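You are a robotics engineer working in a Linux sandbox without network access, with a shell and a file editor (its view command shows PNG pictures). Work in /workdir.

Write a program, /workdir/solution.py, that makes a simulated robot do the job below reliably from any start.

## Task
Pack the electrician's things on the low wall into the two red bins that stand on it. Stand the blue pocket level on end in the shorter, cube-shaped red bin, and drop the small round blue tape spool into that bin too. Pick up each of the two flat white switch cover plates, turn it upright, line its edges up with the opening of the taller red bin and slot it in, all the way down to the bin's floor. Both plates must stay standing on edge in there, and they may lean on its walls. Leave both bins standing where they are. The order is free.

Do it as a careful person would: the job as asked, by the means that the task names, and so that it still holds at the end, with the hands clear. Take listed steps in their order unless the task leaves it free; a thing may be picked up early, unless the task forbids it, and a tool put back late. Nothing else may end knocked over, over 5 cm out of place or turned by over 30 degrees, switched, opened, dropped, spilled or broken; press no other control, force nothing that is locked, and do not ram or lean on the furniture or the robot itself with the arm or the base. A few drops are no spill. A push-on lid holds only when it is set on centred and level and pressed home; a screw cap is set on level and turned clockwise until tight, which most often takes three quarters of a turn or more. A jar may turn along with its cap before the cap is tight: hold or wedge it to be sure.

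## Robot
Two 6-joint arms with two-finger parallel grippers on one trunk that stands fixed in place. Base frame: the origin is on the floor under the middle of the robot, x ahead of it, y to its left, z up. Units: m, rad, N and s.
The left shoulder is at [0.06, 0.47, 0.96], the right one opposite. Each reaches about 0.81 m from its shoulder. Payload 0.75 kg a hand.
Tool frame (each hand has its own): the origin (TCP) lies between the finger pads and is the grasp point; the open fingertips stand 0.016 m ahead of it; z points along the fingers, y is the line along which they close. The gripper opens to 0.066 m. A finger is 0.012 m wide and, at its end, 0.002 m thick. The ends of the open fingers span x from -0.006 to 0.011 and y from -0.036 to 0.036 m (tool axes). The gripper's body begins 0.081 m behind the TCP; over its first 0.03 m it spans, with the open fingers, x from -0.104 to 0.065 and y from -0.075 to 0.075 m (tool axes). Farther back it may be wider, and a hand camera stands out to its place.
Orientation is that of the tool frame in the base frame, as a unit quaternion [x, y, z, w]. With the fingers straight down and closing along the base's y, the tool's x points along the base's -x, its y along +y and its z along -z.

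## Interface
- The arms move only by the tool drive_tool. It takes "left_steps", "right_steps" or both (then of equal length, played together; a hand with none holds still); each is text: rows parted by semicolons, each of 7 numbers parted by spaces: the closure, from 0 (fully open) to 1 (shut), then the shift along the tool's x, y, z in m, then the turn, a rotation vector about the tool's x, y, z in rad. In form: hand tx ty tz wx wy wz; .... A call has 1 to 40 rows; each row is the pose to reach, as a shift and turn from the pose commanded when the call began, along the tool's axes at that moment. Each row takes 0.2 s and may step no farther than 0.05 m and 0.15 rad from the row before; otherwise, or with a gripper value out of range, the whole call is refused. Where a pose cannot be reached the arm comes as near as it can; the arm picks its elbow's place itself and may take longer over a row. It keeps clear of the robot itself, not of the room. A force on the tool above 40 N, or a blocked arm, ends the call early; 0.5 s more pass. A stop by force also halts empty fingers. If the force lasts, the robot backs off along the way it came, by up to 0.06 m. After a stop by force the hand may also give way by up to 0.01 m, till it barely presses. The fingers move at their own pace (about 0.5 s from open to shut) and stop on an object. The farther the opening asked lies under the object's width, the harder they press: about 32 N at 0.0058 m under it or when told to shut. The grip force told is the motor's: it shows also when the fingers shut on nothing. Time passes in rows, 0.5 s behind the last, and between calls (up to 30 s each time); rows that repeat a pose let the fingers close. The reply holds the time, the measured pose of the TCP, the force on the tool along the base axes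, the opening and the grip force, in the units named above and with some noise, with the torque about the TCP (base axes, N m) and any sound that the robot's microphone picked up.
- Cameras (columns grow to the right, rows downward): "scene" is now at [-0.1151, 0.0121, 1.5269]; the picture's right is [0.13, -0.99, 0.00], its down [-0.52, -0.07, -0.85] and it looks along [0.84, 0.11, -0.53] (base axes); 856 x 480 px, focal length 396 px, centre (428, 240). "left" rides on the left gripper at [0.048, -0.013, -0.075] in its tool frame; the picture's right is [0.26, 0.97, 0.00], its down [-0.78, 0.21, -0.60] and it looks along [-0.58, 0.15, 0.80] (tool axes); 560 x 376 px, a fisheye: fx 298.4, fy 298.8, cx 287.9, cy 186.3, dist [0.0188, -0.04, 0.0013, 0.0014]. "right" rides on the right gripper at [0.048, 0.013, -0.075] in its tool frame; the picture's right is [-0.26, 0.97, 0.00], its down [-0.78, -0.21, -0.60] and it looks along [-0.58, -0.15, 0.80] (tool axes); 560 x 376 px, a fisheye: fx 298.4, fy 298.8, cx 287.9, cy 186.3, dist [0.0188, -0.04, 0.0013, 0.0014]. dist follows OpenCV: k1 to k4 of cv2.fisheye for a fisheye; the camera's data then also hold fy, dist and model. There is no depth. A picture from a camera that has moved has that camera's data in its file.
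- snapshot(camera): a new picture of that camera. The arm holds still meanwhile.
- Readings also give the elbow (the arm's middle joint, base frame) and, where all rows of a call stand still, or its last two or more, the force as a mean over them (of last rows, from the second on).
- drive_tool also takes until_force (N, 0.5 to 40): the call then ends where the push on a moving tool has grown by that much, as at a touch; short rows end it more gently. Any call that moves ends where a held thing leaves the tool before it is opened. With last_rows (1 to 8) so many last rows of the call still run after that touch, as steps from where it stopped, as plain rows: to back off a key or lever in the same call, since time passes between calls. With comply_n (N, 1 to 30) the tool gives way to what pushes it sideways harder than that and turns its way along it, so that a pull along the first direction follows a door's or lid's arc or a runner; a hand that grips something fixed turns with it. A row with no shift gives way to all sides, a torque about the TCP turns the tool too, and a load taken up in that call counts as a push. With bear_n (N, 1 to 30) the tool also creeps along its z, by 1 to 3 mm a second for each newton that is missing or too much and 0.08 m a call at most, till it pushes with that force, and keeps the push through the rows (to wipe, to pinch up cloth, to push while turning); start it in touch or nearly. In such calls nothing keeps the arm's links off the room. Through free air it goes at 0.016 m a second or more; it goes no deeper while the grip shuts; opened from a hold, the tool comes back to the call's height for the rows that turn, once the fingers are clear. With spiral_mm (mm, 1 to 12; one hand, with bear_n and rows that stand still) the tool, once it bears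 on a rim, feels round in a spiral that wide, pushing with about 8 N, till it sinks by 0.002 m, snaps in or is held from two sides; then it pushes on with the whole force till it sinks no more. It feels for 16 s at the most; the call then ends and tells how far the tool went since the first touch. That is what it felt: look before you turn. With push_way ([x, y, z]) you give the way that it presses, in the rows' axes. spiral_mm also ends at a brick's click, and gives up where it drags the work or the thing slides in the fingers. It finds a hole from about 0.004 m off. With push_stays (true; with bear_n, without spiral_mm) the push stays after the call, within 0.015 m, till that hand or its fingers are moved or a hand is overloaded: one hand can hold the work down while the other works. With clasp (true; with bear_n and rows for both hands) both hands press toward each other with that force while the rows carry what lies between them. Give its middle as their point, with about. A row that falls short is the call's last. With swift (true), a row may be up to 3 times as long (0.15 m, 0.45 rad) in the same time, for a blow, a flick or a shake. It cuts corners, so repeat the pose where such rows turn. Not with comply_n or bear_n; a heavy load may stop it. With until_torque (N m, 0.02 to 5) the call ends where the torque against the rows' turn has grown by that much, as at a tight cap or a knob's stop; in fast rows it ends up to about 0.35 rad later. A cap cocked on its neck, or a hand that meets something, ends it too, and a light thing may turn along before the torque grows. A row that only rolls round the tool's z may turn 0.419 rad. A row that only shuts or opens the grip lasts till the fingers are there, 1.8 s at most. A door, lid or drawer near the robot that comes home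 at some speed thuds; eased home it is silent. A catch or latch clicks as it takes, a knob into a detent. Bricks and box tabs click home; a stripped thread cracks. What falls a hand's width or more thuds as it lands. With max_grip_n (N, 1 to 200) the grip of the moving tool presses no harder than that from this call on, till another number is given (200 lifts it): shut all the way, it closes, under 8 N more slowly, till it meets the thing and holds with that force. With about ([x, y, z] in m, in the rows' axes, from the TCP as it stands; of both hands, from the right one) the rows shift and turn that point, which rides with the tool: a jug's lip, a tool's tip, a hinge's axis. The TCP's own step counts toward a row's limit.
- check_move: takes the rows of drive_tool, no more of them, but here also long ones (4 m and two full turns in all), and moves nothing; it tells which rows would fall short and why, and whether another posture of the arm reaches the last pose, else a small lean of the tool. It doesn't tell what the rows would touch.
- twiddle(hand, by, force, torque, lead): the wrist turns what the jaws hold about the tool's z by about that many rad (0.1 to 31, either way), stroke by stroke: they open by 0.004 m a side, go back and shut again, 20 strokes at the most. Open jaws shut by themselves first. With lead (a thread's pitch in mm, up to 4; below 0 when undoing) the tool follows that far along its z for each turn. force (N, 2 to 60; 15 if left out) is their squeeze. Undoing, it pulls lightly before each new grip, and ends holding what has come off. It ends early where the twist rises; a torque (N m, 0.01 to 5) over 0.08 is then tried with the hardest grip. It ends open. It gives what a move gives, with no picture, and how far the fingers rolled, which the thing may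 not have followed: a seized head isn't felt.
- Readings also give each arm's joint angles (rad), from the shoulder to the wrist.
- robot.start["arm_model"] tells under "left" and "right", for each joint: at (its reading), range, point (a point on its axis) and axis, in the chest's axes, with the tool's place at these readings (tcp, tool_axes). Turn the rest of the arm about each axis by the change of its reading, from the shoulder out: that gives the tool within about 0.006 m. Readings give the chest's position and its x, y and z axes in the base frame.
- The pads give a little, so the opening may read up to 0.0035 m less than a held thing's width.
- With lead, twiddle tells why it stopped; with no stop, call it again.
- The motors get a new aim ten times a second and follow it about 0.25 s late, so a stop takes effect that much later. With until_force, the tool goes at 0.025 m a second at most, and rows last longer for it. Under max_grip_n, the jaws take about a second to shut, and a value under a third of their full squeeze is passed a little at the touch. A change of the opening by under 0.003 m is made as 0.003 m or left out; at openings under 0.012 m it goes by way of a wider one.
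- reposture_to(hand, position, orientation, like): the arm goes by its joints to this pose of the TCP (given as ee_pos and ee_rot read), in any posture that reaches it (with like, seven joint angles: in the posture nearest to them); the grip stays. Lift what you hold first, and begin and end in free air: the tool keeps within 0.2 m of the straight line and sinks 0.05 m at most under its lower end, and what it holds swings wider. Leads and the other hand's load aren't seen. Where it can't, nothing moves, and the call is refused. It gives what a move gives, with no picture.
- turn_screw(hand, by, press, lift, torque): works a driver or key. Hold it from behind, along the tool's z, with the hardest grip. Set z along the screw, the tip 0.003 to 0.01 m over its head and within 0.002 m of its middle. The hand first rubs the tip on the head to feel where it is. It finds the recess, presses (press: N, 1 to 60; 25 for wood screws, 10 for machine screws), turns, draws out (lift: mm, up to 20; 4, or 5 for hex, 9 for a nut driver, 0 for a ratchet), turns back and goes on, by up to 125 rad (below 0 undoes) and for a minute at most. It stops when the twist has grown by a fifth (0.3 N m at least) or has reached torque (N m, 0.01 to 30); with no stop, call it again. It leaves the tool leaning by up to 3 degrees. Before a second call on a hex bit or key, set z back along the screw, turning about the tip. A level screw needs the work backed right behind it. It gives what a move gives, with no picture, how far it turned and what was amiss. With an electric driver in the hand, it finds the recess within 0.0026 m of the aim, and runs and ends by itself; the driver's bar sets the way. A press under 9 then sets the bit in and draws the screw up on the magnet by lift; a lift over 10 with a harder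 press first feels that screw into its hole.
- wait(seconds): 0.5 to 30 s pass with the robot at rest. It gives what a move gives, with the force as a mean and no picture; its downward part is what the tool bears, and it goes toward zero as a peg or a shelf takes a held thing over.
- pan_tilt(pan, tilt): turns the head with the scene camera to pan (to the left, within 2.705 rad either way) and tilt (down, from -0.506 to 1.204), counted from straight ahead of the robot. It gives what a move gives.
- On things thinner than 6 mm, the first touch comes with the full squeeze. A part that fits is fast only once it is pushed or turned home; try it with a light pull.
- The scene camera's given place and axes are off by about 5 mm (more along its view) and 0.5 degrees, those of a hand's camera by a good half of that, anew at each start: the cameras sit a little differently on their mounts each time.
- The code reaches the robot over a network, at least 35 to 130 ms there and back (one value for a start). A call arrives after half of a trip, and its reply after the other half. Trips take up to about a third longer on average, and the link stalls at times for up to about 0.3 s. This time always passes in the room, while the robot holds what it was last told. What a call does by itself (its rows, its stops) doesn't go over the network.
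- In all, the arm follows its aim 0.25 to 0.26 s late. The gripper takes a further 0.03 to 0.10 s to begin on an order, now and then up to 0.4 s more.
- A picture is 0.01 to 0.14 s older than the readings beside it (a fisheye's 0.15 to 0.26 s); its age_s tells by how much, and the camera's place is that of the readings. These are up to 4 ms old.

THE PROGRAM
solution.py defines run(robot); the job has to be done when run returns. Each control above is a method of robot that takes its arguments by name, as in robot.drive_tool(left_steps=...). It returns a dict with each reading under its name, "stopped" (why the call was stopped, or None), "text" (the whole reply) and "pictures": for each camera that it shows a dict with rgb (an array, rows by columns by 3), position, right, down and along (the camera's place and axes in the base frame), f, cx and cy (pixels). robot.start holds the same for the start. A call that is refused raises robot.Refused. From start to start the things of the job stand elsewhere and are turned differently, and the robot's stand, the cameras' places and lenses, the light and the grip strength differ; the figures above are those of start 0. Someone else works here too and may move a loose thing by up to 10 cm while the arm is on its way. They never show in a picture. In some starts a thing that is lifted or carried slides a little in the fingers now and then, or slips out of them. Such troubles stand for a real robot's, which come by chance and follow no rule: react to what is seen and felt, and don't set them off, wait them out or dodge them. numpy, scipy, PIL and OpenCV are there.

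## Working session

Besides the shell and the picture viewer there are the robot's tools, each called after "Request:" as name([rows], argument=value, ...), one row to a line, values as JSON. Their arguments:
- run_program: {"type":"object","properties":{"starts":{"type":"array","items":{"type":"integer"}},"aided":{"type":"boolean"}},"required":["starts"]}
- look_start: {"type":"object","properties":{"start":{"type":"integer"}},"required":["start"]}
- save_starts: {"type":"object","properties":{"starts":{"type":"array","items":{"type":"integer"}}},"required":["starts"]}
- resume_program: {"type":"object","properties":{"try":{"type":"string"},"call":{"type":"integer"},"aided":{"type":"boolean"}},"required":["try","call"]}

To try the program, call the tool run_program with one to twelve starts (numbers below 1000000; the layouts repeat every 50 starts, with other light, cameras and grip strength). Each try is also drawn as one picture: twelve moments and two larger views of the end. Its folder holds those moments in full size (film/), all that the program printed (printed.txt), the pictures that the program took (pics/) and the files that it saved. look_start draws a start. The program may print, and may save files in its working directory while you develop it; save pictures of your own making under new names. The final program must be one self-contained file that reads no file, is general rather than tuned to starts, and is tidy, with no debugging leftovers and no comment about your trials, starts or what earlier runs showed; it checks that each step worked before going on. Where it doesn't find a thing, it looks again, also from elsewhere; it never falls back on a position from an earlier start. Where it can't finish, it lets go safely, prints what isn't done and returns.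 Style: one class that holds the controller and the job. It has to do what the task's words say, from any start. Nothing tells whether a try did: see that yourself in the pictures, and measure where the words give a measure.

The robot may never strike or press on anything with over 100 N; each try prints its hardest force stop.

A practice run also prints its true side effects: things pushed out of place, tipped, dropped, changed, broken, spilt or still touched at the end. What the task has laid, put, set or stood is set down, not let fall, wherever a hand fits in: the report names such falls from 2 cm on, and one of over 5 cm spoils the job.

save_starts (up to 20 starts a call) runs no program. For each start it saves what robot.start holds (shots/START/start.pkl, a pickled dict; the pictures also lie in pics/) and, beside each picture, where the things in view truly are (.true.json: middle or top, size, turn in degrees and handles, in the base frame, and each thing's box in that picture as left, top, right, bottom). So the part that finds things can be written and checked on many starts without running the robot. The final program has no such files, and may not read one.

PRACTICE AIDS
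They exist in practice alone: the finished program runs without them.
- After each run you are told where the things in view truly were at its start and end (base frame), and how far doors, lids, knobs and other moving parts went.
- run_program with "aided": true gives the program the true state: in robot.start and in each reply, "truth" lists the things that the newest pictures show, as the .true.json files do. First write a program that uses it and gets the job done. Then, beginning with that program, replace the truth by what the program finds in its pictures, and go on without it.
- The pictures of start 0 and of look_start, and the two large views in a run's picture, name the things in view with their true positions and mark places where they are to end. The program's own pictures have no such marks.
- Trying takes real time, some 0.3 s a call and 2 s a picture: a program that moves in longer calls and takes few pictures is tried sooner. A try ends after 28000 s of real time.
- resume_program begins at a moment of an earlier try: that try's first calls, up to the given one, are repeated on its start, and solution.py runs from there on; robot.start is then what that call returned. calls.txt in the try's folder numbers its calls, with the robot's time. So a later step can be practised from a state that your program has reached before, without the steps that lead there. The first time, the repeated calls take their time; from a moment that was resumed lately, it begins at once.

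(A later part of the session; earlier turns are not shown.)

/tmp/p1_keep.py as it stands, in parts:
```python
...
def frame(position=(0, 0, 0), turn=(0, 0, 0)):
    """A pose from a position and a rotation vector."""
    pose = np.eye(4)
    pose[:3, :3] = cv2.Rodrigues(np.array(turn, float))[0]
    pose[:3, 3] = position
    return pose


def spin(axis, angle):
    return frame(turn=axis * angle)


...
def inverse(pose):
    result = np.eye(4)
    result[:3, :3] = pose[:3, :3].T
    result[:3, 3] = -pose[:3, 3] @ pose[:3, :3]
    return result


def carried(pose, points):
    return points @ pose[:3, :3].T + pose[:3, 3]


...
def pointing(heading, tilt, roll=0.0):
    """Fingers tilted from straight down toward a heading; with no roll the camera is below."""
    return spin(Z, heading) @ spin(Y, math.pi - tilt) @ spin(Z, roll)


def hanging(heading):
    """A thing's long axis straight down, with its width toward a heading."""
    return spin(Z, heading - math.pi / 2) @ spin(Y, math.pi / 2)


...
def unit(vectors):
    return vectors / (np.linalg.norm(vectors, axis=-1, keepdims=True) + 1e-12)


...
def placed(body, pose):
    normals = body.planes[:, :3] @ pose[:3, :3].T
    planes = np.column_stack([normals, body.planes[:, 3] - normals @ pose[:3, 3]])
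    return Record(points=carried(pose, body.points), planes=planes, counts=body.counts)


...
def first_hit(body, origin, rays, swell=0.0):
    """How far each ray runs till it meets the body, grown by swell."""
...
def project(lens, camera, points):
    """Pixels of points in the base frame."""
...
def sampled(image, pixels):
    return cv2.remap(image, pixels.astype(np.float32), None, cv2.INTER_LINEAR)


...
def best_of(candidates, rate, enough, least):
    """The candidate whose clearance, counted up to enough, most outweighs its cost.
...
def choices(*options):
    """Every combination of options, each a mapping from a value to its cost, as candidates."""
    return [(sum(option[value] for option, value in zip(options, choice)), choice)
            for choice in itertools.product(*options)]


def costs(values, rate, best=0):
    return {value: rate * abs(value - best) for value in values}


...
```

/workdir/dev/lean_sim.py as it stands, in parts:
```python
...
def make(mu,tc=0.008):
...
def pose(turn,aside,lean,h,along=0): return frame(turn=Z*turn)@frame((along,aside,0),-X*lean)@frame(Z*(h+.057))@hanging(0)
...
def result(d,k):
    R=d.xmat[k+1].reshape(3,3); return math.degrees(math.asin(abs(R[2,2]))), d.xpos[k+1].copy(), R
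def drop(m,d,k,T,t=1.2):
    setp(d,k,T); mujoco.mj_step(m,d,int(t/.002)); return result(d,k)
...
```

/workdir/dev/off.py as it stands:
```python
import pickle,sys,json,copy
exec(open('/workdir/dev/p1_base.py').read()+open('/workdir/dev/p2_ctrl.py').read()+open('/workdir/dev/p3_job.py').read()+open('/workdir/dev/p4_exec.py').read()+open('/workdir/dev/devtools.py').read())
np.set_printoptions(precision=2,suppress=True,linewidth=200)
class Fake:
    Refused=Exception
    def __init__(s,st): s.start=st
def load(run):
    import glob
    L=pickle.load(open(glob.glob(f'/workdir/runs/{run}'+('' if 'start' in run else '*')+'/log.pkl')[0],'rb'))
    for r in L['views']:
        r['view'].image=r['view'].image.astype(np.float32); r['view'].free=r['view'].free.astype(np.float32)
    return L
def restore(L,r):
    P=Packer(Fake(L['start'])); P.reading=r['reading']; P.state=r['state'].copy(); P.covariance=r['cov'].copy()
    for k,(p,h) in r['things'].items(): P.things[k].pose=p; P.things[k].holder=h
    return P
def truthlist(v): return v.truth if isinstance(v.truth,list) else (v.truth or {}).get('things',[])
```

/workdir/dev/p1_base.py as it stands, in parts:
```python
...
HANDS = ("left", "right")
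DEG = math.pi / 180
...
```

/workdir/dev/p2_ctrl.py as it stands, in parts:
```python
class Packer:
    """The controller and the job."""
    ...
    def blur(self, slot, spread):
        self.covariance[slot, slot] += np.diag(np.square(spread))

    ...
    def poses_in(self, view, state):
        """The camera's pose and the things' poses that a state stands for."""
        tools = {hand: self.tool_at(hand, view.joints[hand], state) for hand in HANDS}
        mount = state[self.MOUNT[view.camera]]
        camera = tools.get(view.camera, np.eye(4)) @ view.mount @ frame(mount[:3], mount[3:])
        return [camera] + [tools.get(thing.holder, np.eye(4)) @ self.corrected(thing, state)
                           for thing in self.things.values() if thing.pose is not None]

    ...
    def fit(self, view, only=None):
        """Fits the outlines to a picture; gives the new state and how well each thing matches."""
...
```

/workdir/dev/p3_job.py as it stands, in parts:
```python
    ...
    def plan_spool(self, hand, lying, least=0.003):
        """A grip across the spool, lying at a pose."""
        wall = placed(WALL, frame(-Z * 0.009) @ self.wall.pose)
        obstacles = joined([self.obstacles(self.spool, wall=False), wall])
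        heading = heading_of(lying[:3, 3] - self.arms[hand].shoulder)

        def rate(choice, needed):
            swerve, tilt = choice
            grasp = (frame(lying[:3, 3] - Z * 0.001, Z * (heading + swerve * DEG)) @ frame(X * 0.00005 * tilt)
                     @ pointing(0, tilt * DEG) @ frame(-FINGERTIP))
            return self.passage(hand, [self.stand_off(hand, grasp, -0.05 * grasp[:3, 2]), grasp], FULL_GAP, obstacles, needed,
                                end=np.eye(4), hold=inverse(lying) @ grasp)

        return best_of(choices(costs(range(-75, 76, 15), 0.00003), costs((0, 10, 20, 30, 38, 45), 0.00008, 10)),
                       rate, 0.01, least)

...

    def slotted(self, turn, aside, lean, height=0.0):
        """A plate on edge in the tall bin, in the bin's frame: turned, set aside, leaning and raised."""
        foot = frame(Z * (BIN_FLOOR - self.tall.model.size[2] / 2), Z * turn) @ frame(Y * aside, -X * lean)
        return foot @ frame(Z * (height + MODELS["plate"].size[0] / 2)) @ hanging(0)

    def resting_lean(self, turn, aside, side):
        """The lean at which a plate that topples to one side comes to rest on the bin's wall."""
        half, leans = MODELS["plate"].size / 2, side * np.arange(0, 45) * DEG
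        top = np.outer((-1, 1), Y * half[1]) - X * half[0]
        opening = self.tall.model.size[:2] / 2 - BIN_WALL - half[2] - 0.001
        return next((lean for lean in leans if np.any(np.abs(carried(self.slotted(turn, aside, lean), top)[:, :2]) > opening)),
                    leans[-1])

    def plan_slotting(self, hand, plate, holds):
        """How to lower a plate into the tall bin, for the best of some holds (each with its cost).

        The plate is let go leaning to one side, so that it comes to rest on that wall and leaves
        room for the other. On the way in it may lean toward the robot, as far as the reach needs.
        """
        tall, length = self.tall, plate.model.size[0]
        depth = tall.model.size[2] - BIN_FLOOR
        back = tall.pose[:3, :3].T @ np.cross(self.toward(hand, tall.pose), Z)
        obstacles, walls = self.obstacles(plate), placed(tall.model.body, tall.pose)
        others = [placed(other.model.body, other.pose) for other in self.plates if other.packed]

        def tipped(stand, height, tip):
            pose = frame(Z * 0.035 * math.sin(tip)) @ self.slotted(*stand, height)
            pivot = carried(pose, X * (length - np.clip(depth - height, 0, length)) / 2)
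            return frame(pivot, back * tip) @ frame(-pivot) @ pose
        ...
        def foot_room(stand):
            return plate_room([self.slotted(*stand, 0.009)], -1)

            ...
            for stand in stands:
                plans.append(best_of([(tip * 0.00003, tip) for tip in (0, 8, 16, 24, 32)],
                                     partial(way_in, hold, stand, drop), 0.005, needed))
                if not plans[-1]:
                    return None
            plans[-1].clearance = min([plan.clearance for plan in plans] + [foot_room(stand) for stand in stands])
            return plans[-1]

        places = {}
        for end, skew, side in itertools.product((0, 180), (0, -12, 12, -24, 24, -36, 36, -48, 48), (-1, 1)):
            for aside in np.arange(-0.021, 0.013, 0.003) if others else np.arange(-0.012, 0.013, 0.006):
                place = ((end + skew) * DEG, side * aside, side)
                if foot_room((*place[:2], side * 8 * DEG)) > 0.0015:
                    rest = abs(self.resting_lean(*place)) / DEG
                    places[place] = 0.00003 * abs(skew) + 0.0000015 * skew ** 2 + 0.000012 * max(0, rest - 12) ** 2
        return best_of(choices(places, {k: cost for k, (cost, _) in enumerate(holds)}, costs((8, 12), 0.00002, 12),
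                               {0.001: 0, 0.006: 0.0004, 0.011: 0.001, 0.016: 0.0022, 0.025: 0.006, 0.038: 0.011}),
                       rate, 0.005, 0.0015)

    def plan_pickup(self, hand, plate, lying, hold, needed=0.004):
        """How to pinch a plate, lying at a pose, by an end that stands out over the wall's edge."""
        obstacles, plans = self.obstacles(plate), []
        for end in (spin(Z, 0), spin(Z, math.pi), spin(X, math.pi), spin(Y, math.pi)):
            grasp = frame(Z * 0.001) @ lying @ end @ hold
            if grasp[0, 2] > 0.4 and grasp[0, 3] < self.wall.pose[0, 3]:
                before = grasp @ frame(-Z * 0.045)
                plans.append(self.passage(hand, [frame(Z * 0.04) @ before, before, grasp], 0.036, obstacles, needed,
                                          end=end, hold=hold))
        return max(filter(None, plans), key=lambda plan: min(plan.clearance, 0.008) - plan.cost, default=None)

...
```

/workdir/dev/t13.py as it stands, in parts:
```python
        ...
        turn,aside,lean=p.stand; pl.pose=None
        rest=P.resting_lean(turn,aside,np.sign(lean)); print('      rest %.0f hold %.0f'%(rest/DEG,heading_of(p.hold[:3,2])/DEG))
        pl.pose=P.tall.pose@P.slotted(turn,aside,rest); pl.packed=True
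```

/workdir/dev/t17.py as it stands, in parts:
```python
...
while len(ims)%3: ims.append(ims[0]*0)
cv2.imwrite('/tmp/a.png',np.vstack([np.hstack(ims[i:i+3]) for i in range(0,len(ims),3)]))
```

```bash
cd /workdir/shots; python3 - <<'EOF'
import json,glob
seen=set()
for f in glob.glob('*/pics/*.true.json'):
    for k in json.load(open(f))['things']:
        if 'bin' in k['name'] or 'plate' in k['name'] or 'spool' in k['name']:
            key=(k['name'],tuple(sorted(k)),str(k.get('size')))
            if key not in seen: seen.add(key); print(k)
EOF
cd ../dev; python3 t13.py p $(seq 0 29) 2>&1 | cut -c1-150
```

```text
{'name': 'thread tape spool', 'centre': [0.541, 0.019, 0.878], 'size': [0.052, 0.052, 0.013], 'yaw': 45.0, 'tilt': 0, 'foot_top_z': [0.872, 0.885], 'box': [437, 204, 460, 224]}
{'name': 'switch cover plate', 'centre': [0.591, -0.273, 0.875], 'size': [0.114, 0.07, 0.006], 'yaw': -80.0, 'tilt': 0, 'foot_top_z': [0.872, 0.877], 'box': [546, 199, 603, 222]}
{'name': 'tall parts bin', 'centre': [0.556, -0.091, 0.939], 'size': [0.098, 0.088, 0.135], 'yaw': 22.0, 'tilt': 0, 'foot_top_z': [0.872, 1.007], 'box': [475, 155, 534, 230]}
{'name': 'parts bin', 'centre': [0.568, 0.413, 0.919], 'size': [0.1, 0.1, 0.095], 'yaw': 9.0, 'tilt': 0, 'foot_top_z': [0.872, 0.967], 'box': [248, 152, 307, 210]}
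{'name': 'switch cover plate', 'centre': [0.591, -0.273, 0.875], 'size': [0.114, 0.07, 0.006], 'yaw': -80.0, 'tilt': 0, 'foot_top_z': [0.872, 0.877]}
{'name': 'thread tape spool', 'centre': [0.56, -0.038, 0.878], 'size': [0.052, 0.052, 0.013], 'yaw': -164.0, 'tilt': 0, 'foot_top_z': [0.872, 0.885]}
{'name': 'tall parts bin', 'centre': [0.554, -0.196, 0.939], 'size': [0.098, 0.088, 0.135], 'yaw': 78.0, 'tilt': 0, 'foot_top_z': [0.872, 1.007]}
{'name': 'parts bin', 'centre': [0.558, 0.443, 0.919], 'size': [0.1, 0.1, 0.095], 'yaw': -87.0, 'tilt': 0, 'foot_top_z': [0.872, 0.967]}
{'name': 'tall parts bin', 'top': [0.559, -0.169, 0.876], 'size': [0.078, 0.068], 'yaw': 156.0}
== start 0 rel yaw 72
  slot 1.9s D 0.609 skew -12 aside -12 lean 8 drop 11 tip 8 cl 1.5      rest 22 hold 30
  slot 0.8s D 0.609 skew -12 aside -18 lean 8 drop 6 tip 16 cl 3.2      rest 26 hold 30
== start 1 rel yaw 85
  slot 2.2s D 0.586 skew 0 aside -12 lean -12 drop 16 tip 8 cl 4.6      rest -26 hold 0
  slot 1.5s D 0.586 skew 0 aside -18 lean 12 drop 6 tip 8 cl 5.2      rest 29 hold 0
== start 2 rel yaw -55
  slot 1.6s D 0.579 skew -12 aside -6 lean -8 drop 6 tip 8 cl 3.9      rest -19 hold 15
  slot 0.6s D 0.579 skew -12 aside -12 lean -8 drop 1 tip 16 cl 4.5      rest -22 hold 15
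== start 3 rel yaw -15
  slot 1.3s D 0.624 skew -12 aside -6 lean -8 drop 6 tip 8 cl 3.5      rest -19 hold 30
  slot 0.5s D 0.624 skew -12 aside -12 lean -8 drop 6 tip 8 cl 4.5      rest -22 hold 30
== start 4 rel yaw 67
  slot 1.6s D 0.555 skew 0 aside -6 lean 8 drop 11 tip 8 cl 6.4      rest 23 hold 0
  slot 0.6s D 0.555 skew 0 aside -12 lean -8 drop 1 tip 16 cl 5.4      rest -26 hold 0
== start 5 rel yaw 82
  slot 1.5s D 0.618 skew -24 aside 0 lean 8 drop 25 tip 8 cl 3.4      rest 13 hold 30
  slot 0.9s D 0.618 skew -24 aside -12 lean 8 drop 16 tip 16 cl 3.3      rest 20 hold 30
== start 6 rel yaw -33
  slot 1.5s D 0.607 skew -12 aside -6 lean -8 drop 6 tip 8 cl 3.5      rest -19 hold 30
  slot 0.5s D 0.607 skew -12 aside -12 lean -8 drop 6 tip 8 cl 4.5      rest -22 hold 30
== start 7 rel yaw 67
  slot 2.5s D 0.576 skew 12 aside -6 lean 8 drop 6 tip 16 cl 3.9      rest 19 hold 15
  slot 0.6s D 0.576 skew 12 aside -12 lean 8 drop 1 tip 16 cl 4.5      rest 22 hold 15
== start 8 rel yaw -58
  slot 1.3s D 0.642 skew 12 aside -12 lean -8 drop 11 tip 16 cl 1.5      rest -22 hold 30
  slot 0.9s D 0.642 skew 12 aside -21 lean -8 drop 11 tip 8 cl 2.4      rest -27 hold 45
== start 9 rel yaw -51
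  slot 1.3s D 0.607 skew -12 aside -6 lean -8 drop 6 tip 8 cl 3.5      rest -19 hold 30
  slot 0.6s D 0.607 skew -12 aside -12 lean -8 drop 6 tip 8 cl 4.5      rest -22 hold 30
== start 10 rel yaw 55
  slot 1.4s D 0.608 skew 12 aside -6 lean 8 drop 6 tip 8 cl 3.5      rest 19 hold 30
  slot 0.7s D 0.608 skew 12 aside -12 lean 8 drop 6 tip 16 cl 4.5      rest 22 hold 30
== start 11 rel yaw 40
  slot 1.4s D 0.656 skew 0 aside -12 lean 8 drop 16 tip 8 cl 2.4      rest 26 hold 45
  slot 0.8s D 0.656 skew -12 aside -21 lean 8 drop 11 tip 8 cl 2.4      rest 27 hold 45
== start 12 rel yaw 85
  slot 1.0s D 0.648 skew -24 aside 0 lean 8 drop 38 tip 8 cl 5.3      rest 13 hold 45
  slot 0.8s D 0.648 skew -36 aside -15 lean 8 drop 25 tip 8 cl 2.7      rest 19 hold 45
== start 13 rel yaw -52
  slot 1.5s D 0.596 skew -12 aside -6 lean -8 drop 6 tip 16 cl 3.9      rest -19 hold 15
  slot 0.5s D 0.596 skew -12 aside -12 lean -8 drop 6 tip 8 cl 4.5      rest -22 hold 30
== start 14 rel yaw 82
  slot 1.1s D 0.657 skew -24 aside -6 lean 12 drop 38 tip 8 cl 2.6      rest 16 hold 45
  slot 0.5s D 0.657 skew -24 aside -9 lean 8 drop 25 tip 16 cl 1.6      rest 18 hold 45
== start 15 rel yaw 57
  slot 1.4s D 0.629 skew 0 aside -12 lean 8 drop 11 tip 16 cl 4.6      rest 26 hold 30
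  slot 1.0s D 0.629 skew 0 aside -18 lean 8 drop 1 tip 16 cl 5.3      rest 29 hold 30
== start 16 rel yaw -15
  slot 1.4s D 0.614 skew -12 aside -6 lean -8 drop 6 tip 8 cl 3.5      rest -19 hold 30
  slot 0.6s D 0.614 skew -12 aside -12 lean -8 drop 6 tip 8 cl 4.5      rest -22 hold 30
== start 17 rel yaw -29
  slot 1.3s D 0.596 skew -12 aside -6 lean -8 drop 6 tip 16 cl 3.9      rest -19 hold 15
  slot 0.4s D 0.596 skew -12 aside -12 lean -8 drop 1 tip 16 cl 4.5      rest -22 hold 15
== start 18 rel yaw -48
  slot 1.1s D 0.618 skew -12 aside -6 lean -8 drop 6 tip 16 cl 3.5      rest -19 hold 30
  slot 0.5s D 0.618 skew -12 aside -12 lean -8 drop 6 tip 16 cl 4.5      rest -22 hold 30
== start 19 rel yaw -55
  slot 1.6s D 0.583 skew -12 aside -6 lean -8 drop 6 tip 8 cl 3.9      rest -19 hold 15
  slot 0.7s D 0.583 skew -12 aside -12 lean -8 drop 1 tip 16 cl 4.5      rest -22 hold 15
== start 20 rel yaw 66
  slot 1.3s D 0.623 skew -12 aside -12 lean 8 drop 11 tip 16 cl 1.5      rest 22 hold 30
  slot 0.7s D 0.623 skew -12 aside -18 lean 8 drop 6 tip 16 cl 3.2      rest 26 hold 30
== start 21 rel yaw 13
  slot 1.7s D 0.583 skew 12 aside -6 lean 8 drop 6 tip 0 cl 3.5      rest 19 hold 30
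  slot 0.4s D 0.583 skew 12 aside -12 lean 8 drop 1 tip 16 cl 4.5      rest 22 hold 15
== start 22 rel yaw 76
  slot 1.6s D 0.605 skew -24 aside -6 lean 8 drop 11 tip 16 cl 2.4      rest 16 hold 15
  slot 0.7s D 0.605 skew -12 aside -18 lean 8 drop 6 tip 16 cl 3.2      rest 26 hold 30
== start 23 rel yaw 49
  slot 2.1s D 0.565 skew 0 aside -6 lean 8 drop 11 tip 16 cl 6.4      rest 23 hold 0
  slot 0.9s D 0.565 skew 0 aside -12 lean 8 drop 1 tip 16 cl 5.4      rest 26 hold 0
== start 24 rel yaw 1
  slot 3.1s D 0.579 skew 24 aside -6 lean 8 drop 6 tip 8 cl 2.9      rest 16 hold 15
  slot 0.5s D 0.579 skew 24 aside -12 lean 8 drop 6 tip 8 cl 3.9      rest 20 hold 15
== start 25 rel yaw 7
  slot 2.1s D 0.583 skew 12 aside -6 lean 8 drop 6 tip 0 cl 3.5      rest 19 hold 30
  slot 0.8s D 0.583 skew 12 aside -12 lean 8 drop 6 tip 0 cl 4.5      rest 22 hold 30
== start 26 rel yaw -65
  slot 1.2s D 0.645 skew 24 aside 0 lean -8 drop 25 tip 16 cl 3.4      rest -13 hold 30
  slot 0.8s D 0.645 skew 12 aside -21 lean -8 drop 11 tip 8 cl 2.4      rest -27 hold 45
== start 27 rel yaw 10
  slot 1.6s D 0.696 skew 12 aside -6 lean 8 drop 25 tip 16 cl 3.9      rest 19 hold 45
  slot 0.8s D 0.696 skew 0 aside -18 lean 8 drop 16 tip 16 cl 3.6      rest 29 hold 45
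== start 28 rel yaw 57
  slot 1.0s D 0.724 skew -36 aside -6 lean 8 drop 38 tip 8 cl 2.2      rest 14 hold 60
  slot 0.6s D 0.724 skew -36 aside -12 lean 8 drop 38 tip 8 cl 2.8      rest 17 hold 60
== start 29 rel yaw -88
  slot 1.0s D 0.680 skew 36 aside 0 lean -8 drop 38 tip 8 cl 1.7      rest -11 hold 60
  slot 0.6s D 0.680 skew 48 aside -12 lean -8 drop 25 tip 16 cl 1.5      rest -15 hold 45
```

```bash
cd /workdir/dev; cat > lean3.py <<'EOF'
exec(open('lean_sim.py').read().split("if __name__")[0])
rng=np.random.default_rng(0)
m,d=make(.195,.01)
def trial(sk,a,l,h,sk2,a2,l2,h2,n=24):
    r=[]
    for _ in range(n):
        mujoco.mj_resetData(m,d); e=rng.normal(size=10)
        drop(m,d,0,pose((sk+1.5*e[0])*DEG,(a+1.2*e[1])*1e-3,(l+.7*e[2])*DEG,max(.5,h+e[3])*1e-3,e[4]*1e-3),1.2)
        drop(m,d,1,pose((sk2+1.5*e[5])*DEG,(a2+1.2*e[6])*1e-3,(l2+.7*e[7])*DEG,max(.5,h2+e[8])*1e-3,e[9]*1e-3),1.5)
        r.append([result(d,0)[0],result(d,1)[0]])
    r=np.array(r); return '%3.0f%% %2.0f %2.0f'%(100*np.mean(r.max(1)>28),*np.median(r,0))
if __name__=='__main__':
  for a in (-2,0,2,4,6):
    print('aligned first',a,'same side, second -8,-10,-12,-14:',' | '.join(trial(0,a,8,10,0,a-s,8,3) for s in (8,10,12,14)),' V:',' | '.join(trial(0,a,8,10,0,a-s,-6,3) for s in (9,12)))
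  for sk in (42,47,52,57):
    for a in (-3,0,3):
      print('diag',sk,a,' | '.join(trial(sk,a,8,20,sk,a-s,8,10) for s in (8,10,12,14)),' V:',' | '.join(trial(sk,a,8,20,sk,a-s,-6,10) for s in (9,12)))
EOF
time python3 lean3.py
```

```text
aligned first -2 same side, second -8,-10,-12,-14:   0% 19 21 |   0% 20 22 |   0% 19 23 |   0% 19 24  V:   0% 19 13 |   0% 20 12
aligned first 0 same side, second -8,-10,-12,-14:   0% 18 20 |   0% 19 21 |   0% 19 22 |   0% 18 23  V:   0% 18 14 |   0% 18 13
aligned first 2 same side, second -8,-10,-12,-14:   0% 17 19 |   0% 17 20 |   0% 17 21 |   0% 17 22  V:   0% 17 15 |   0% 17 14
aligned first 4 same side, second -8,-10,-12,-14:   0% 16 18 |   0% 16 18 |   0% 16 20 |   0% 16 20  V:   0% 16 16 |   0% 16 15
aligned first 6 same side, second -8,-10,-12,-14:   0% 15 17 |   0% 15 18 |   0% 15 18 |   0% 16 20  V:   0% 15 17 |   0% 15 16
diag 42 -3   0% 12 14 |   0% 13 14 |   0% 13 16 |   0% 14 16  V:   0% 13 16 |   0% 14 17
diag 42 0   0% 10 11 |   0% 10 12 |   0% 10 14 |   0% 10 15  V:   0%  9  5 |   0% 12 17
diag 42 3   0%  8  9 |   0%  8 10 |   0%  7 11 |   0%  8 13  V:   4%  7  7 |   4%  8  6
diag 47 -3   0% 12 13 |   0% 12 15 |   0% 12 15 |   0% 13 16  V:   0% 13 16 |   0% 15 16
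diag 47 0   0%  9 10 |   0% 10 12 |   0% 10 13 |   0%  9 14  V:   0%  8  5 |   0% 12 16
diag 47 3   0%  7  9 |   0%  6  9 |   0%  7 11 |   0%  7 12  V:   0%  7  6 |   0%  7  4
diag 52 -3   0% 11 12 |   0% 13 14 |   0% 13 14 |   0% 12 14  V:   0% 14 16 |   0% 15 16
diag 52 0   0%  9 11 |   0%  8 11 |   0%  9 12 |   0% 10 14  V:   0%  7  5 |   0% 11 15
diag 52 3   0%  6  8 |   0%  6  9 |   4%  6 11 |   0%  7 11  V:   0%  6  5 |   0%  7  5
diag 57 -3   0% 11 13 |   0% 12 13 |   0% 14 14 |   0% 12 13  V:   0% 12 14 |   0% 13 14
diag 57 0   0%  9 10 |   0%  9 12 |   0%  9 12 |   0% 10 13  V:   0%  8  5 |   0%  9 13
diag 57 3   0%  7  9 |   0%  6  9 |   0%  6 10 |   0%  7 12  V:   0%  6  6 |   0%  6  5
real	0m32.065s
user	0m32.123s
sys	0m0.043s
```

```bash
cd /workdir/dev; for s in 0 1 3 4 14; do grep -B1 SLOTTED ../runs/015_start$s/printed.txt | grep -o "^ v[0-9]*" | tr -d '\n'; echo; done; cat > t21.py <<'EOF'
exec(open('off.py').read())
out=[]
for a in sys.argv[2:]:
    run,n=a.split(':'); n=int(n); L=load(run)
    r=[r for r in L['views'] if r['n']==n][0]; P=restore(L,r); v=r['view']; P.angles=v.joints
    b=P.tall if sys.argv[1]=='t' else P.cube
    cam=P.poses_in(v,P.fit(v,[b]).state)[0]; h=b.model.size/2
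    g=np.dstack(np.meshgrid(np.linspace(-1.15,1.15,240)*h[0],np.linspace(-1.15,1.15,240)*h[1],[h[2]])).reshape(-1,3)
    rgb=sampled(v.image,project(v.lens,cam,carried(b.pose,g)).reshape(240,240,2))
    print(a,'eye',carried(inverse(b.pose),cam[:3,3])*1e3)
    f=lambda a:np.repeat(np.clip(a*255,0,255)[...,None],3,2)
    out.append(np.vstack([255*np.clip(rgb/160,0,1)**.6,f(rgb[...,1]/(rgb[...,0]+3)),f(rgb[...,1]/80)]))
cv2.imwrite('/tmp/a.png',np.hstack(out)[...,::-1])
EOF
```

```text
 v36 v62
 v35 v56
 v49 v62
 v53 v78
 v40 v65
```

```bash
cd /workdir/dev; python3 t21.py t 015_start0:36 015_start1:35 015_start3:49 015_start4:53 015_start14:40 015_start0:62 015_start4:78 015_start14:65
```

```text
015_start0:36 eye [-18.81  32.47 261.03]
015_start1:35 eye [-13.58  35.93 265.13]
015_start3:49 eye [-20.43 -14.95 254.91]
015_start4:53 eye [-10.25   2.62 256.03]
015_start14:40 eye [-16.92  55.75 250.12]
015_start0:62 eye [-19.62  32.43 256.66]
015_start4:78 eye [ -9.51   1.26 254.75]
015_start14:65 eye [-17.29  54.76 251.29][ WARN:0@2.715] global loadsave.cpp:1063 imwrite_ Unsupported depth image for selected encoder is fallbacked to CV_8U.
```

View /tmp/a.png

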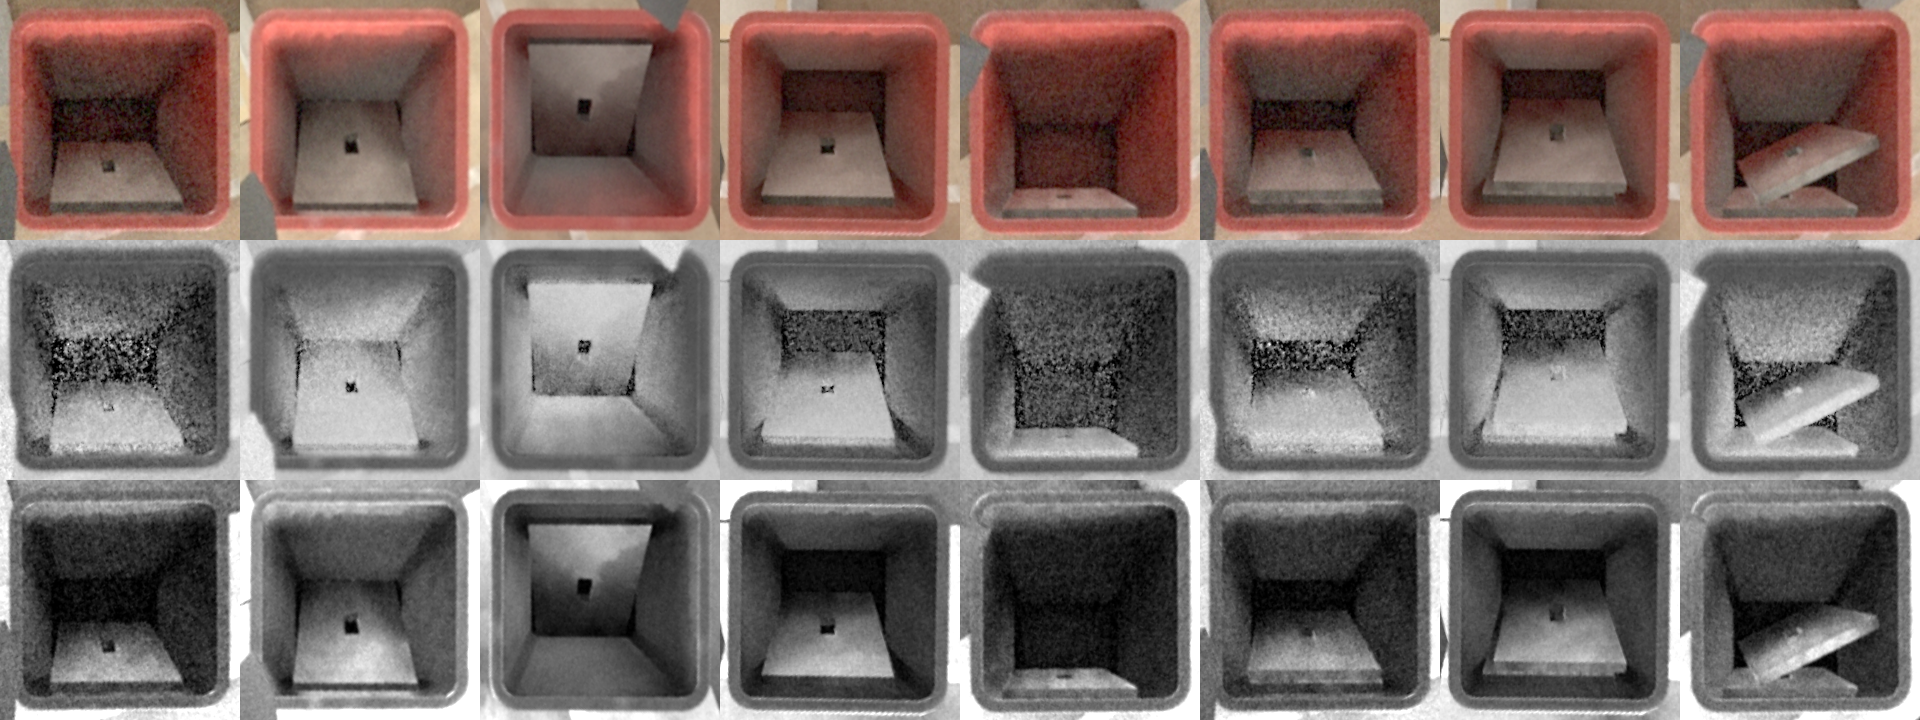

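```bash
cd /workdir/dev; cat > t22.py <<'EOF'
exec(open('off.py').read())
import glob
rows=[]
for f in sorted(glob.glob(f'../runs/{sys.argv[1]}*/log.pkl')):
    L=pickle.load(open(f,'rb')); P=Packer(Fake(L['start'])); out=[]
    for e in L['log']:
        if e['control'] in('drive_tool','reposture_to'):
            for h in HANDS:
                if e['args'].get('hand')==h or h+'_steps' in e['args']:
                    r=e['reply']; b=r[h+'_joint angles'][3]-P.arms[h].crook; F=np.linalg.norm(r[h+'_contact_force'])
                    rows.append((b,F)); out.append((F*math.sin(b),F,b))
    out=np.array(out); print(f,'max F sin b %.1f'%out[out[:,2]<1.1,0].max(),'max F %.1f'%out[:,1].max(),'min bend %.2f'%out[:,2].min(),'crook %.3f'%P.arms['left'].crook,P.arms['left'].upper,P.arms['left'].fore,P.arms['left'].palm)
rows=np.array(rows)
for a in np.arange(.2,1.3,.05):
    k=(rows[:,0]>=a)&(rows[:,0]<a+.05)
    if k.any(): print('%.2f'%a,k.sum(),np.round(np.sort(rows[k,1])[-6:]))
EOF
python3 t22.py 01
```

```text
../runs/010_start14/log.pkl max F sin b 22.0 max F 25.6 min bend 0.87 crook 0.196 0.30582789277631295 0.30002626551687106 0.19971154197992663
../runs/011_start14/log.pkl max F sin b 20.7 max F 26.3 min bend 0.87 crook 0.196 0.30582789277631295 0.30002626551687106 0.19971154197992663
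../runs/012_start2/log.pkl max F sin b 20.4 max F 36.5 min bend 0.41 crook 0.196 0.3058470369318624 0.3000502291283911 0.19971424586143072
../runs/014_start0/log.pkl max F sin b 20.2 max F 35.9 min bend 0.22 crook 0.196 0.30582715706751745 0.2999944999495824 0.1996844009931672
../runs/014_start1/log.pkl max F sin b 21.1 max F 35.6 min bend 0.27 crook 0.196 0.3058519903482729 0.2999927499123937 0.1997174754496962
../runs/014_start14/log.pkl max F sin b 26.3 max F 39.1 min bend 0.30 crook 0.196 0.30582789277631295 0.30002626551687106 0.19971154197992663
../runs/014_start3/log.pkl max F sin b 21.8 max F 31.3 min bend 0.39 crook 0.196 0.3058791427998973 0.29998243281899023 0.1998072571254608
../runs/015_start0/log.pkl max F sin b 20.0 max F 33.3 min bend 0.27 crook 0.196 0.30582715706751745 0.2999944999495824 0.1996844009931672
../runs/015_start1/log.pkl max F sin b 20.6 max F 34.4 min bend 0.47 crook 0.196 0.3058519903482729 0.2999927499123937 0.1997174754496962
../runs/015_start14/log.pkl max F sin b 20.3 max F 35.3 min bend 0.28 crook 0.196 0.30582789277631295 0.30002626551687106 0.19971154197992663
../runs/015_start3/log.pkl max F sin b 22.4 max F 35.4 min bend 0.24 crook 0.196 0.3058791427998973 0.29998243281899023 0.1998072571254608
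../runs/015_start4/log.pkl max F sin b 22.4 max F 33.5 min bend 0.52 crook 0.196 0.30581479689511426 0.3000417637596473 0.19981851766040107
../runs/015_start5/log.pkl max F sin b 20.5 max F 35.7 min bend 0.34 crook 0.196 0.3058308355937968 0.30007607368799 0.1996844009931672
0.20 3 [ 7. 19. 28.]
0.25 7 [18. 18. 26. 29. 29. 32.]
0.30 12 [30. 33. 33. 34. 35. 35.]
0.35 10 [29. 32. 34. 35. 36. 36.]
0.40 16 [32. 32. 32. 33. 33. 34.]
0.45 47 [33. 33. 33. 33. 34. 35.]
0.50 53 [31. 31. 32. 32. 33. 36.]
0.55 85 [33. 34. 34. 35. 36. 36.]
0.60 88 [33. 33. 34. 34. 34. 35.]
0.65 84 [32. 32. 33. 33. 34. 34.]
0.70 55 [29. 30. 30. 31. 31. 39.]
0.75 42 [29. 29. 29. 30. 30. 31.]
0.80 61 [27. 27. 27. 27. 27. 29.]
0.85 60 [24. 24. 24. 24. 26. 28.]
0.90 58 [26. 26. 26. 27. 28. 28.]
0.95 52 [24. 24. 25. 25. 26. 26.]
1.00 93 [23. 23. 23. 23. 24. 26.]
1.05 71 [22. 23. 23. 23. 24. 24.]
1.10 68 [22. 22. 22. 23. 24. 24.]
1.15 59 [21. 22. 22. 22. 22. 23.]
1.20 32 [19. 19. 19. 20. 20. 21.]
1.25 11 [20. 20. 21. 21. 21. 22.]
```

```bash
cd /workdir/dev; python3 - <<'EOF'
import re
s=open('p3_job.py').read()
a=s.index("    def slotted(self"); b=s.index("    def plan_slotting")
s=s[:a]+'''    def slotted(self, turn, aside, lean, height=0.0, along=0.0):
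        """A plate on edge in the tall bin, in the bin's frame: turned, set aside, leaning and raised."""
        foot = frame(Z * (BIN_FLOOR - self.tall.model.size[2] / 2), Z * turn) @ frame((along, aside, 0), -X * lean)
        return foot @ frame(Z * (height + MODELS["plate"].size[0] / 2)) @ hanging(0)

'''+s[b:]
s=s.replace('''        The plate is let go leaning to one side, so that it comes to rest on that wall and leaves
        room for the other. On the way in it may lean toward the robot, as far as the reach needs.
''','''        The plate is let go leaning to one side, so that it comes to rest on that wall and leaves
        room for the other. Its foot would skid if it stood far from that wall, or a little askew:
        so it goes in square to the wall or, where the arm can't do that, across a corner.
        On the way in it may lean toward the robot, as far as the reach needs.
''')
a=s.index("        places = {}\n"); b=s.index("    def plan_pickup")
s=s[:a]+'''        places = {}
        asides = np.arange(-0.03, 0.007, 0.002) if others else np.arange(-0.002, 0.007, 0.002)
        for end, skew, side, aside in itertools.product((0, 180), (0, -45, 45, -53, 53), (-1, 1), asides):
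            turn = (end + skew) * DEG
            if foot_room((turn, side * aside, side * 5 * DEG)) > 0.0015:
                crosses = any(abs((tall.pose @ spin(Z, turn))[:3, 1] @ other.pose[:3, 1]) > 0.3 for other in self.plates if other.packed)
                skids = 0 if others or skew else 0.001 * (0.002 - aside) / 0.002
                places[turn, side * aside, side] = 0.2 * (0.006 - aside) + max(0, skids) + 0.007 * (crosses if others else skew != 0)
        return best_of(choices(places, {k: cost for k, (cost, _) in enumerate(holds)}, costs((5, 8, 12, 16), 0.0001, 8),
                               {0.001: 0, 0.006: 0.0004, 0.011: 0.001, 0.016: 0.002, 0.023: 0.005, 0.03: 0.007, 0.038: 0.01}),
                       rate, 0.005, 0.0015)

'''+s[b:]
s=s.replace('''@ frame(X * 0.00005 * tilt)
                     @ pointing(0, tilt * DEG) @ frame(-FINGERTIP))''','''
                     @ frame(X * 0.007 * math.tan(tilt * DEG)) @ pointing(0, tilt * DEG) @ frame(-FINGERTIP))''').replace("swerve * DEG)) \n","swerve * DEG))\n")
s=s.replace('"""A grip across the spool, lying at a pose."""','"""A grip across the middle of the spool\'s upper flange, with the spool lying at a pose."""')
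open('p3_job.py','w').write(s)
s=open('t13.py').read()
s=s.replace("rest=P.resting_lean(turn,aside,np.sign(lean));","rest=np.sign(lean)*math.asin(((.0375 if abs(math.sin(turn))<.1 else .02)-aside*np.sign(lean))/.114);")
open('t13.py','w').write(s)
EOF
(python3 t13.py p $(seq 0 14) > /tmp/o1 2>&1 & python3 t13.py p $(seq 15 29) >/tmp/o2 2>&1; wait); cat /tmp/o1 /tmp/o2 | cut -c1-150 | paste - - - | sed 's/  */ /g; s/slot//g'
```

```text
== start 0 rel yaw 72	  1.6s D 0.609 skew 0 aside 6 lean 5 drop 30 tip 16 cl 4.2 rest 16 hold 45	  2.2s D 0.609 skew 0 aside -14 lean 8 drop 6 tip 16 cl 4.9 rest 27 hold 30
== start 1 rel yaw 85	  1.2s D 0.586 skew 0 aside 2 lean 8 drop 16 tip 16 cl 2.4 rest 18 hold 0	  2.5s D 0.586 skew 0 aside -8 lean 8 drop 6 tip 24 cl 5.7 rest 24 hold 0
== start 2 rel yaw -55	  0.7s D 0.579 skew 0 aside 2 lean -5 drop 11 tip 16 cl 4.8 rest -18 hold 15	  1.1s D 0.579 skew 0 aside -4 lean -5 drop 6 tip 16 cl 5.2 rest -21 hold 15
== start 3 rel yaw -15	  1.3s D 0.624 skew 0 aside 0 lean 5 drop 16 tip 16 cl 4.9 rest 19 hold 30	  0.7s D 0.624 skew 0 aside -8 lean 5 drop 1 tip 16 cl 5.4 rest 24 hold 30
== start 4 rel yaw 67	  0.8s D 0.555 skew 0 aside 2 lean -5 drop 6 tip 16 cl 5.2 rest -18 hold 0	  0.5s D 0.555 skew 0 aside -4 lean -5 drop 1 tip 16 cl 5.2 rest -21 hold 0
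== start 5 rel yaw 82	  2.3s D 0.618 skew -45 aside 0 lean 5 drop 16 tip 8 cl 3.6 rest 10 hold 30	  0.8s D 0.618 skew -45 aside -8 lean 5 drop 16 tip 8 cl 4.4 rest 14 hold 30
== start 6 rel yaw -33	  0.9s D 0.607 skew 0 aside 2 lean -5 drop 11 tip 24 cl 4.8 rest -18 hold 15	  1.0s D 0.607 skew 0 aside -6 lean -5 drop 6 tip 8 cl 5.0 rest -22 hold 30
== start 7 rel yaw 67	  0.8s D 0.576 skew 0 aside 2 lean 5 drop 11 tip 16 cl 4.8 rest 18 hold 15	  1.3s D 0.576 skew 0 aside -4 lean 5 drop 6 tip 16 cl 5.2 rest 21 hold 15
== start 8 rel yaw -58	  1.1s D 0.642 skew 0 aside 6 lean -5 drop 30 tip 16 cl 4.2 rest -16 hold 45	  1.5s D 0.642 skew 0 aside -8 lean -5 drop 16 tip 16 cl 5.5 rest -24 hold 45
== start 9 rel yaw -51	  0.7s D 0.607 skew 0 aside 0 lean -5 drop 16 tip 8 cl 4.9 rest -19 hold 30	  0.9s D 0.607 skew 0 aside -6 lean -5 drop 6 tip 16 cl 5.0 rest -22 hold 30
== start 10 rel yaw 55	  0.7s D 0.608 skew 0 aside 0 lean 5 drop 16 tip 16 cl 4.9 rest 19 hold 30	  0.9s D 0.608 skew 0 aside -6 lean 5 drop 6 tip 16 cl 5.0 rest 22 hold 30
== start 11 rel yaw 40	  1.0s D 0.656 skew 0 aside 2 lean 5 drop 30 tip 8 cl 5.6 rest 18 hold 45	  1.1s D 0.656 skew 0 aside -8 lean 5 drop 16 tip 8 cl 5.5 rest 24 hold 45
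== start 12 rel yaw 85	  2.5s D 0.648 skew -53 aside 0 lean 5 drop 16 tip 16 cl 1.6 rest 10 hold 30	  1.0s D 0.648 skew -53 aside -6 lean 5 drop 23 tip 8 cl 3.8 rest 13 hold 45
== start 13 rel yaw -52	  0.8s D 0.596 skew 0 aside 2 lean -5 drop 11 tip 16 cl 4.8 rest -18 hold 15	  1.1s D 0.596 skew 0 aside -6 lean -5 drop 6 tip 8 cl 5.0 rest -22 hold 30
== start 14 rel yaw 82	  2.2s D 0.657 skew -53 aside 2 lean 5 drop 23 tip 8 cl 1.8 rest 9 hold 45	  1.0s D 0.657 skew -53 aside -6 lean 5 drop 23 tip 8 cl 3.8 rest 13 hold 45
== start 15 rel yaw 57	  1.6s D 0.629 skew 0 aside 2 lean 5 drop 30 tip 8 cl 5.6 rest 18 hold 45	  2.1s D 0.629 skew 0 aside -8 lean 5 drop 16 tip 16 cl 5.5 rest 24 hold 45
== start 16 rel yaw -15	  1.0s D 0.614 skew 0 aside 0 lean 5 drop 16 tip 16 cl 4.9 rest 19 hold 30	  0.8s D 0.614 skew 0 aside -8 lean 5 drop 1 tip 16 cl 5.4 rest 24 hold 30
== start 17 rel yaw -29	  0.6s D 0.596 skew 0 aside 2 lean -5 drop 11 tip 16 cl 4.8 rest -18 hold 15	  0.9s D 0.596 skew 0 aside -6 lean -5 drop 6 tip 8 cl 5.0 rest -22 hold 30
== start 18 rel yaw -48	  0.7s D 0.618 skew 0 aside 0 lean -5 drop 16 tip 16 cl 4.9 rest -19 hold 30	  0.7s D 0.618 skew 0 aside -6 lean -5 drop 6 tip 16 cl 5.0 rest -22 hold 30
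== start 19 rel yaw -55	  0.7s D 0.583 skew 0 aside 2 lean -5 drop 11 tip 16 cl 4.8 rest -18 hold 15	  0.9s D 0.583 skew 0 aside -4 lean -5 drop 6 tip 16 cl 5.2 rest -21 hold 15
== start 20 rel yaw 66	  1.4s D 0.623 skew 0 aside 6 lean 5 drop 30 tip 16 cl 4.2 rest 16 hold 45	  2.0s D 0.623 skew 0 aside -8 lean 5 drop 16 tip 16 cl 5.5 rest 24 hold 45
== start 21 rel yaw 13	  1.7s D 0.583 skew 0 aside 2 lean 5 drop 11 tip 16 cl 4.8 rest 18 hold 15	  2.9s D 0.583 skew 0 aside -8 lean 5 drop 1 tip 8 cl 5.4 rest 24 hold 30
== start 22 rel yaw 76	  1.8s D 0.605 skew 0 aside 6 lean 5 drop 30 tip 16 cl 4.2 rest 16 hold 45	  2.7s D 0.605 skew 0 aside -14 lean 8 drop 1 tip 16 cl 4.3 rest 27 hold 30
== start 23 rel yaw 49	  1.2s D 0.565 skew 0 aside 2 lean 5 drop 11 tip 8 cl 4.8 rest 18 hold 15	  1.1s D 0.565 skew 0 aside -4 lean 5 drop 6 tip 8 cl 5.2 rest 21 hold 15
== start 24 rel yaw 1	  3.4s D 0.579 skew -45 aside 2 lean -5 drop 6 tip 16 cl 4.6 rest -9 hold 15	  1.0s D 0.579 skew -45 aside -8 lean -5 drop 16 tip 16 cl 4.5 rest -14 hold 15
== start 25 rel yaw 7	  1.4s D 0.583 skew 0 aside 2 lean -5 drop 11 tip 16 cl 4.8 rest -18 hold 15	  3.2s D 0.583 skew 0 aside -6 lean -5 drop 6 tip 8 cl 5.0 rest -22 hold 30
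== start 26 rel yaw -65	  2.0s D 0.645 skew 0 aside 6 lean -8 drop 38 tip 8 cl 3.6 rest -16 hold 45	  2.0s D 0.645 skew 0 aside -4 lean -8 drop 30 tip 16 cl 4.2 rest -21 hold 45
== start 27 rel yaw 10	  1.8s D 0.696 skew 0 aside 2 lean 5 drop 30 tip 24 cl 5.6 rest 18 hold 45	  2.0s D 0.696 skew 0 aside -8 lean 5 drop 16 tip 16 cl 5.5 rest 24 hold 45
== start 28 rel yaw 57	  1.7s D 0.724 skew -45 aside 2 lean 5 drop 38 tip 8 cl 3.8 rest 9 hold 60	  1.3s D 0.724 skew -45 aside -6 lean 5 drop 38 tip 8 cl 5.0 rest 13 hold 60
== start 29 rel yaw -88	  1.9s D 0.680 skew 53 aside 2 lean -5 drop 23 tip 8 cl 1.8 rest -9 hold 45	  1.0s D 0.680 skew 53 aside -6 lean -5 drop 23 tip 16 cl 3.8 rest -13 hold 45
```

```bash
cd /workdir/dev; python3 - <<'EOF'
s=open('p3_job.py').read()
a=s.index("        places = {}\n"); b=s.index("        return best_of(choices(places")
s=s[:a]+'''        asides = {0.004: 0.0003, 0.002: 0, 0: 0.0008, -0.002: 0.003}
        if others:
            asides = {aside: -0.2 * aside + 0.5 * max(0, -0.011 - aside) for aside in np.arange(-0.03, 0.013, 0.002)}
        places = {}
        for end, skew, side, aside in itertools.product((0, 180), (0, -45, 45, -53, 53), (-1, 1), asides):
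            turn = (end + skew) * DEG
            if foot_room((turn, side * aside, side * 5 * DEG)) > 0.0015:
                across = (tall.pose @ spin(Z, turn))[:3, 1]
                crosses = any(abs(across @ other.pose[:3, 1]) > 0.3 for other in self.plates if other.packed)
                places[turn, side * aside, side] = asides[aside] + 0.007 * (crosses if others else skew != 0)
'''+s[b:]
open('p3_job.py','w').write(s)
EOF
cat > t23.py <<'EOF'
exec(open('off.py').read())
def sight(P,v,vessel,n=80):
    camera, half = P.poses_in(v, P.fit(v,[vessel]).state)[0], vessel.model.size / 2
    steps = np.linspace(-0.92, 0.92, n)
    spots = carried(vessel.pose, np.array(list(itertools.product(steps, steps, [1]))) * half)
    pixels = project(v.lens, camera, spots).reshape(n,n,2)
    return Record(eye=camera[:3,3],rays=unit(spots-camera[:3,3]),free=sampled(v.free,pixels)>.99,rgb=sampled(cv2.blur(v.image,(2,2)),pixels))
def detail(a): return cv2.GaussianBlur(a,None,0.8)-cv2.GaussianBlur(a,None,4)
def estimate(P,s,plate,turn,aside,lean):
    others=[o for o in P.plates if o.packed and o is not plate]
    seen=detail(np.sqrt(s.rgb[...,1]))*s.free
    blocked=first_hit(placed(P.tall.model.body,P.tall.pose),s.eye,s.rays)
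    def render(pose):
        hit=first_hit(placed(plate.model.body,pose),s.eye,s.rays)
        on=carried(inverse(pose),s.eye+np.minimum(hit,1)[:,None]*s.rays)
        glow=(0.75-4*on[:,0])*((np.abs(on[:,0])>.009)|(np.abs(on[:,1])>.0045))
        return np.where(hit<blocked,hit,np.inf),glow
    back=[render(o.pose) for o in others]
    def drawn(poses):
        hits,glows=map(np.array,zip(*(back+[render(p) for p in poses])))
        return (glows[hits.argmin(0),np.arange(hits.shape[1])]*np.isfinite(hits.min(0))).reshape(s.free.shape).astype(np.float32)
    def pose_of(x): return P.tall.pose@P.slotted(x[0],x[1],math.asin((x[2]-x[1])/.114),0,x[3])
    def score(x):
        d=detail(drawn([pose_of(x)]))*s.free
        return (d*seen).sum()/(np.linalg.norm(d)*np.linalg.norm(seen)+1e-9)
    t0=time.time()
    c=[(t,f,top,0) for t in {turn,round(turn/math.pi)*math.pi} for f in np.arange(-.032,.033,.004) for top in np.arange(-.038,.039,.0054)]
    sc=[score(x) for x in c]; res=[]
    for k in np.argsort(sc)[-3:]:
        x=np.array(c[k]); best=sc[k]
        for size in (2,2,1,1,.5):
            for step in np.vstack([np.eye(4),-np.eye(4)])*[.04,.002,.002,.002]*size:
                while (v:=score(x+step))>best: best,x=v,x+step
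        res.append((best,x))
    best,x=max(res,key=lambda r:r[0])
    print('  %.1fs'%(time.time()-t0),np.round([r[0] for r in res],2),'turn %.0f foot %.0f top %.0f along %.0f lean %.0f'%(x[0]/DEG,*(x[1:]*1e3),math.degrees(math.asin((x[2]-x[1])/.114))),'z %.4f'%pose_of(x)[2,3])
    return pose_of(x),np.vstack([seen*60+128,detail(drawn([pose_of(x)]))*250+128])
out=[]
for run,ns,turns in (('015_start0',(36,62),(0,0)),('015_start1',(35,),(180,)),('015_start3',(49,),(-12,)),('015_start4',(53,78),(180,180)),('015_start14',(40,65),(-24,-36))):
    L=load(run); first=None
    for n,turn in zip(ns,turns):
        r=[r for r in L['views'] if r['n']==n][0]; P=restore(L,r); v=r['view']; P.angles=v.joints
        a,b=P.plates
        if first is not None: b.pose=P.tall.pose@first; b.packed=True
        print(run,n,[k['centre'] for k in truthlist(v) if 'plate' in k['name'] and k['centre'][2]>.9])
        pose,im=estimate(P,sight(P,v,P.tall),a,turn*DEG,0,0); first=inverse(P.tall.pose)@pose; out.append(im)
cv2.imwrite('/tmp/a.png',cv2.resize(np.clip(np.hstack(out),0,255).astype(np.uint8),None,fx=3,fy=3))
EOF
python3 t23.py
```

```text
015_start0 36 [[0.555, -0.145, 0.93]]
  0.3s [0.53 0.53 0.53] turn 0 foot -2 top 34 along 0 lean 19 z 0.9300
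015_start0 62 [[0.555, -0.144, 0.93], [0.562, -0.143, 0.93]]
  0.3s [0.41 0.42 0.42] turn 1 foot -11 top 30 along 0 lean 21 z 0.9291
015_start1 35 [[0.571, -0.187, 0.922]]
  0.3s [0.49 0.49 0.49] turn 181 foot 25 top -33 along 0 lean -30 z 0.9252
015_start3 49 [[0.555, -0.093, 0.922]]
  0.6s [0.56 0.56 0.56] turn 0 foot 23 top -33 along -2 lean -29 z 0.9258
015_start4 53 [[0.552, -0.255, 0.93]]
  0.3s [0.46 0.48 0.48] turn 182 foot -27 top -34 along 4 lean -3 z 0.9329
015_start4 78 [[0.552, -0.255, 0.93], [0.559, -0.249, 0.93]]
  0.3s [0.42 0.42 0.42] turn 178 foot 11 top -34 along -1 lean -23 z 0.9285
015_start14 40 [[0.55, -0.073, 0.932]]
  0.6s [0.53 0.53 0.54] turn 0 foot 13 top 36 along -4 lean 11 z 0.9319
015_start14 65 [[0.55, -0.073, 0.932], [0.568, -0.053, 0.93]]
  0.5s [0.55 0.6  0.55] turn -25 foot -20 top 21 along 3 lean 21 z 0.9291
```

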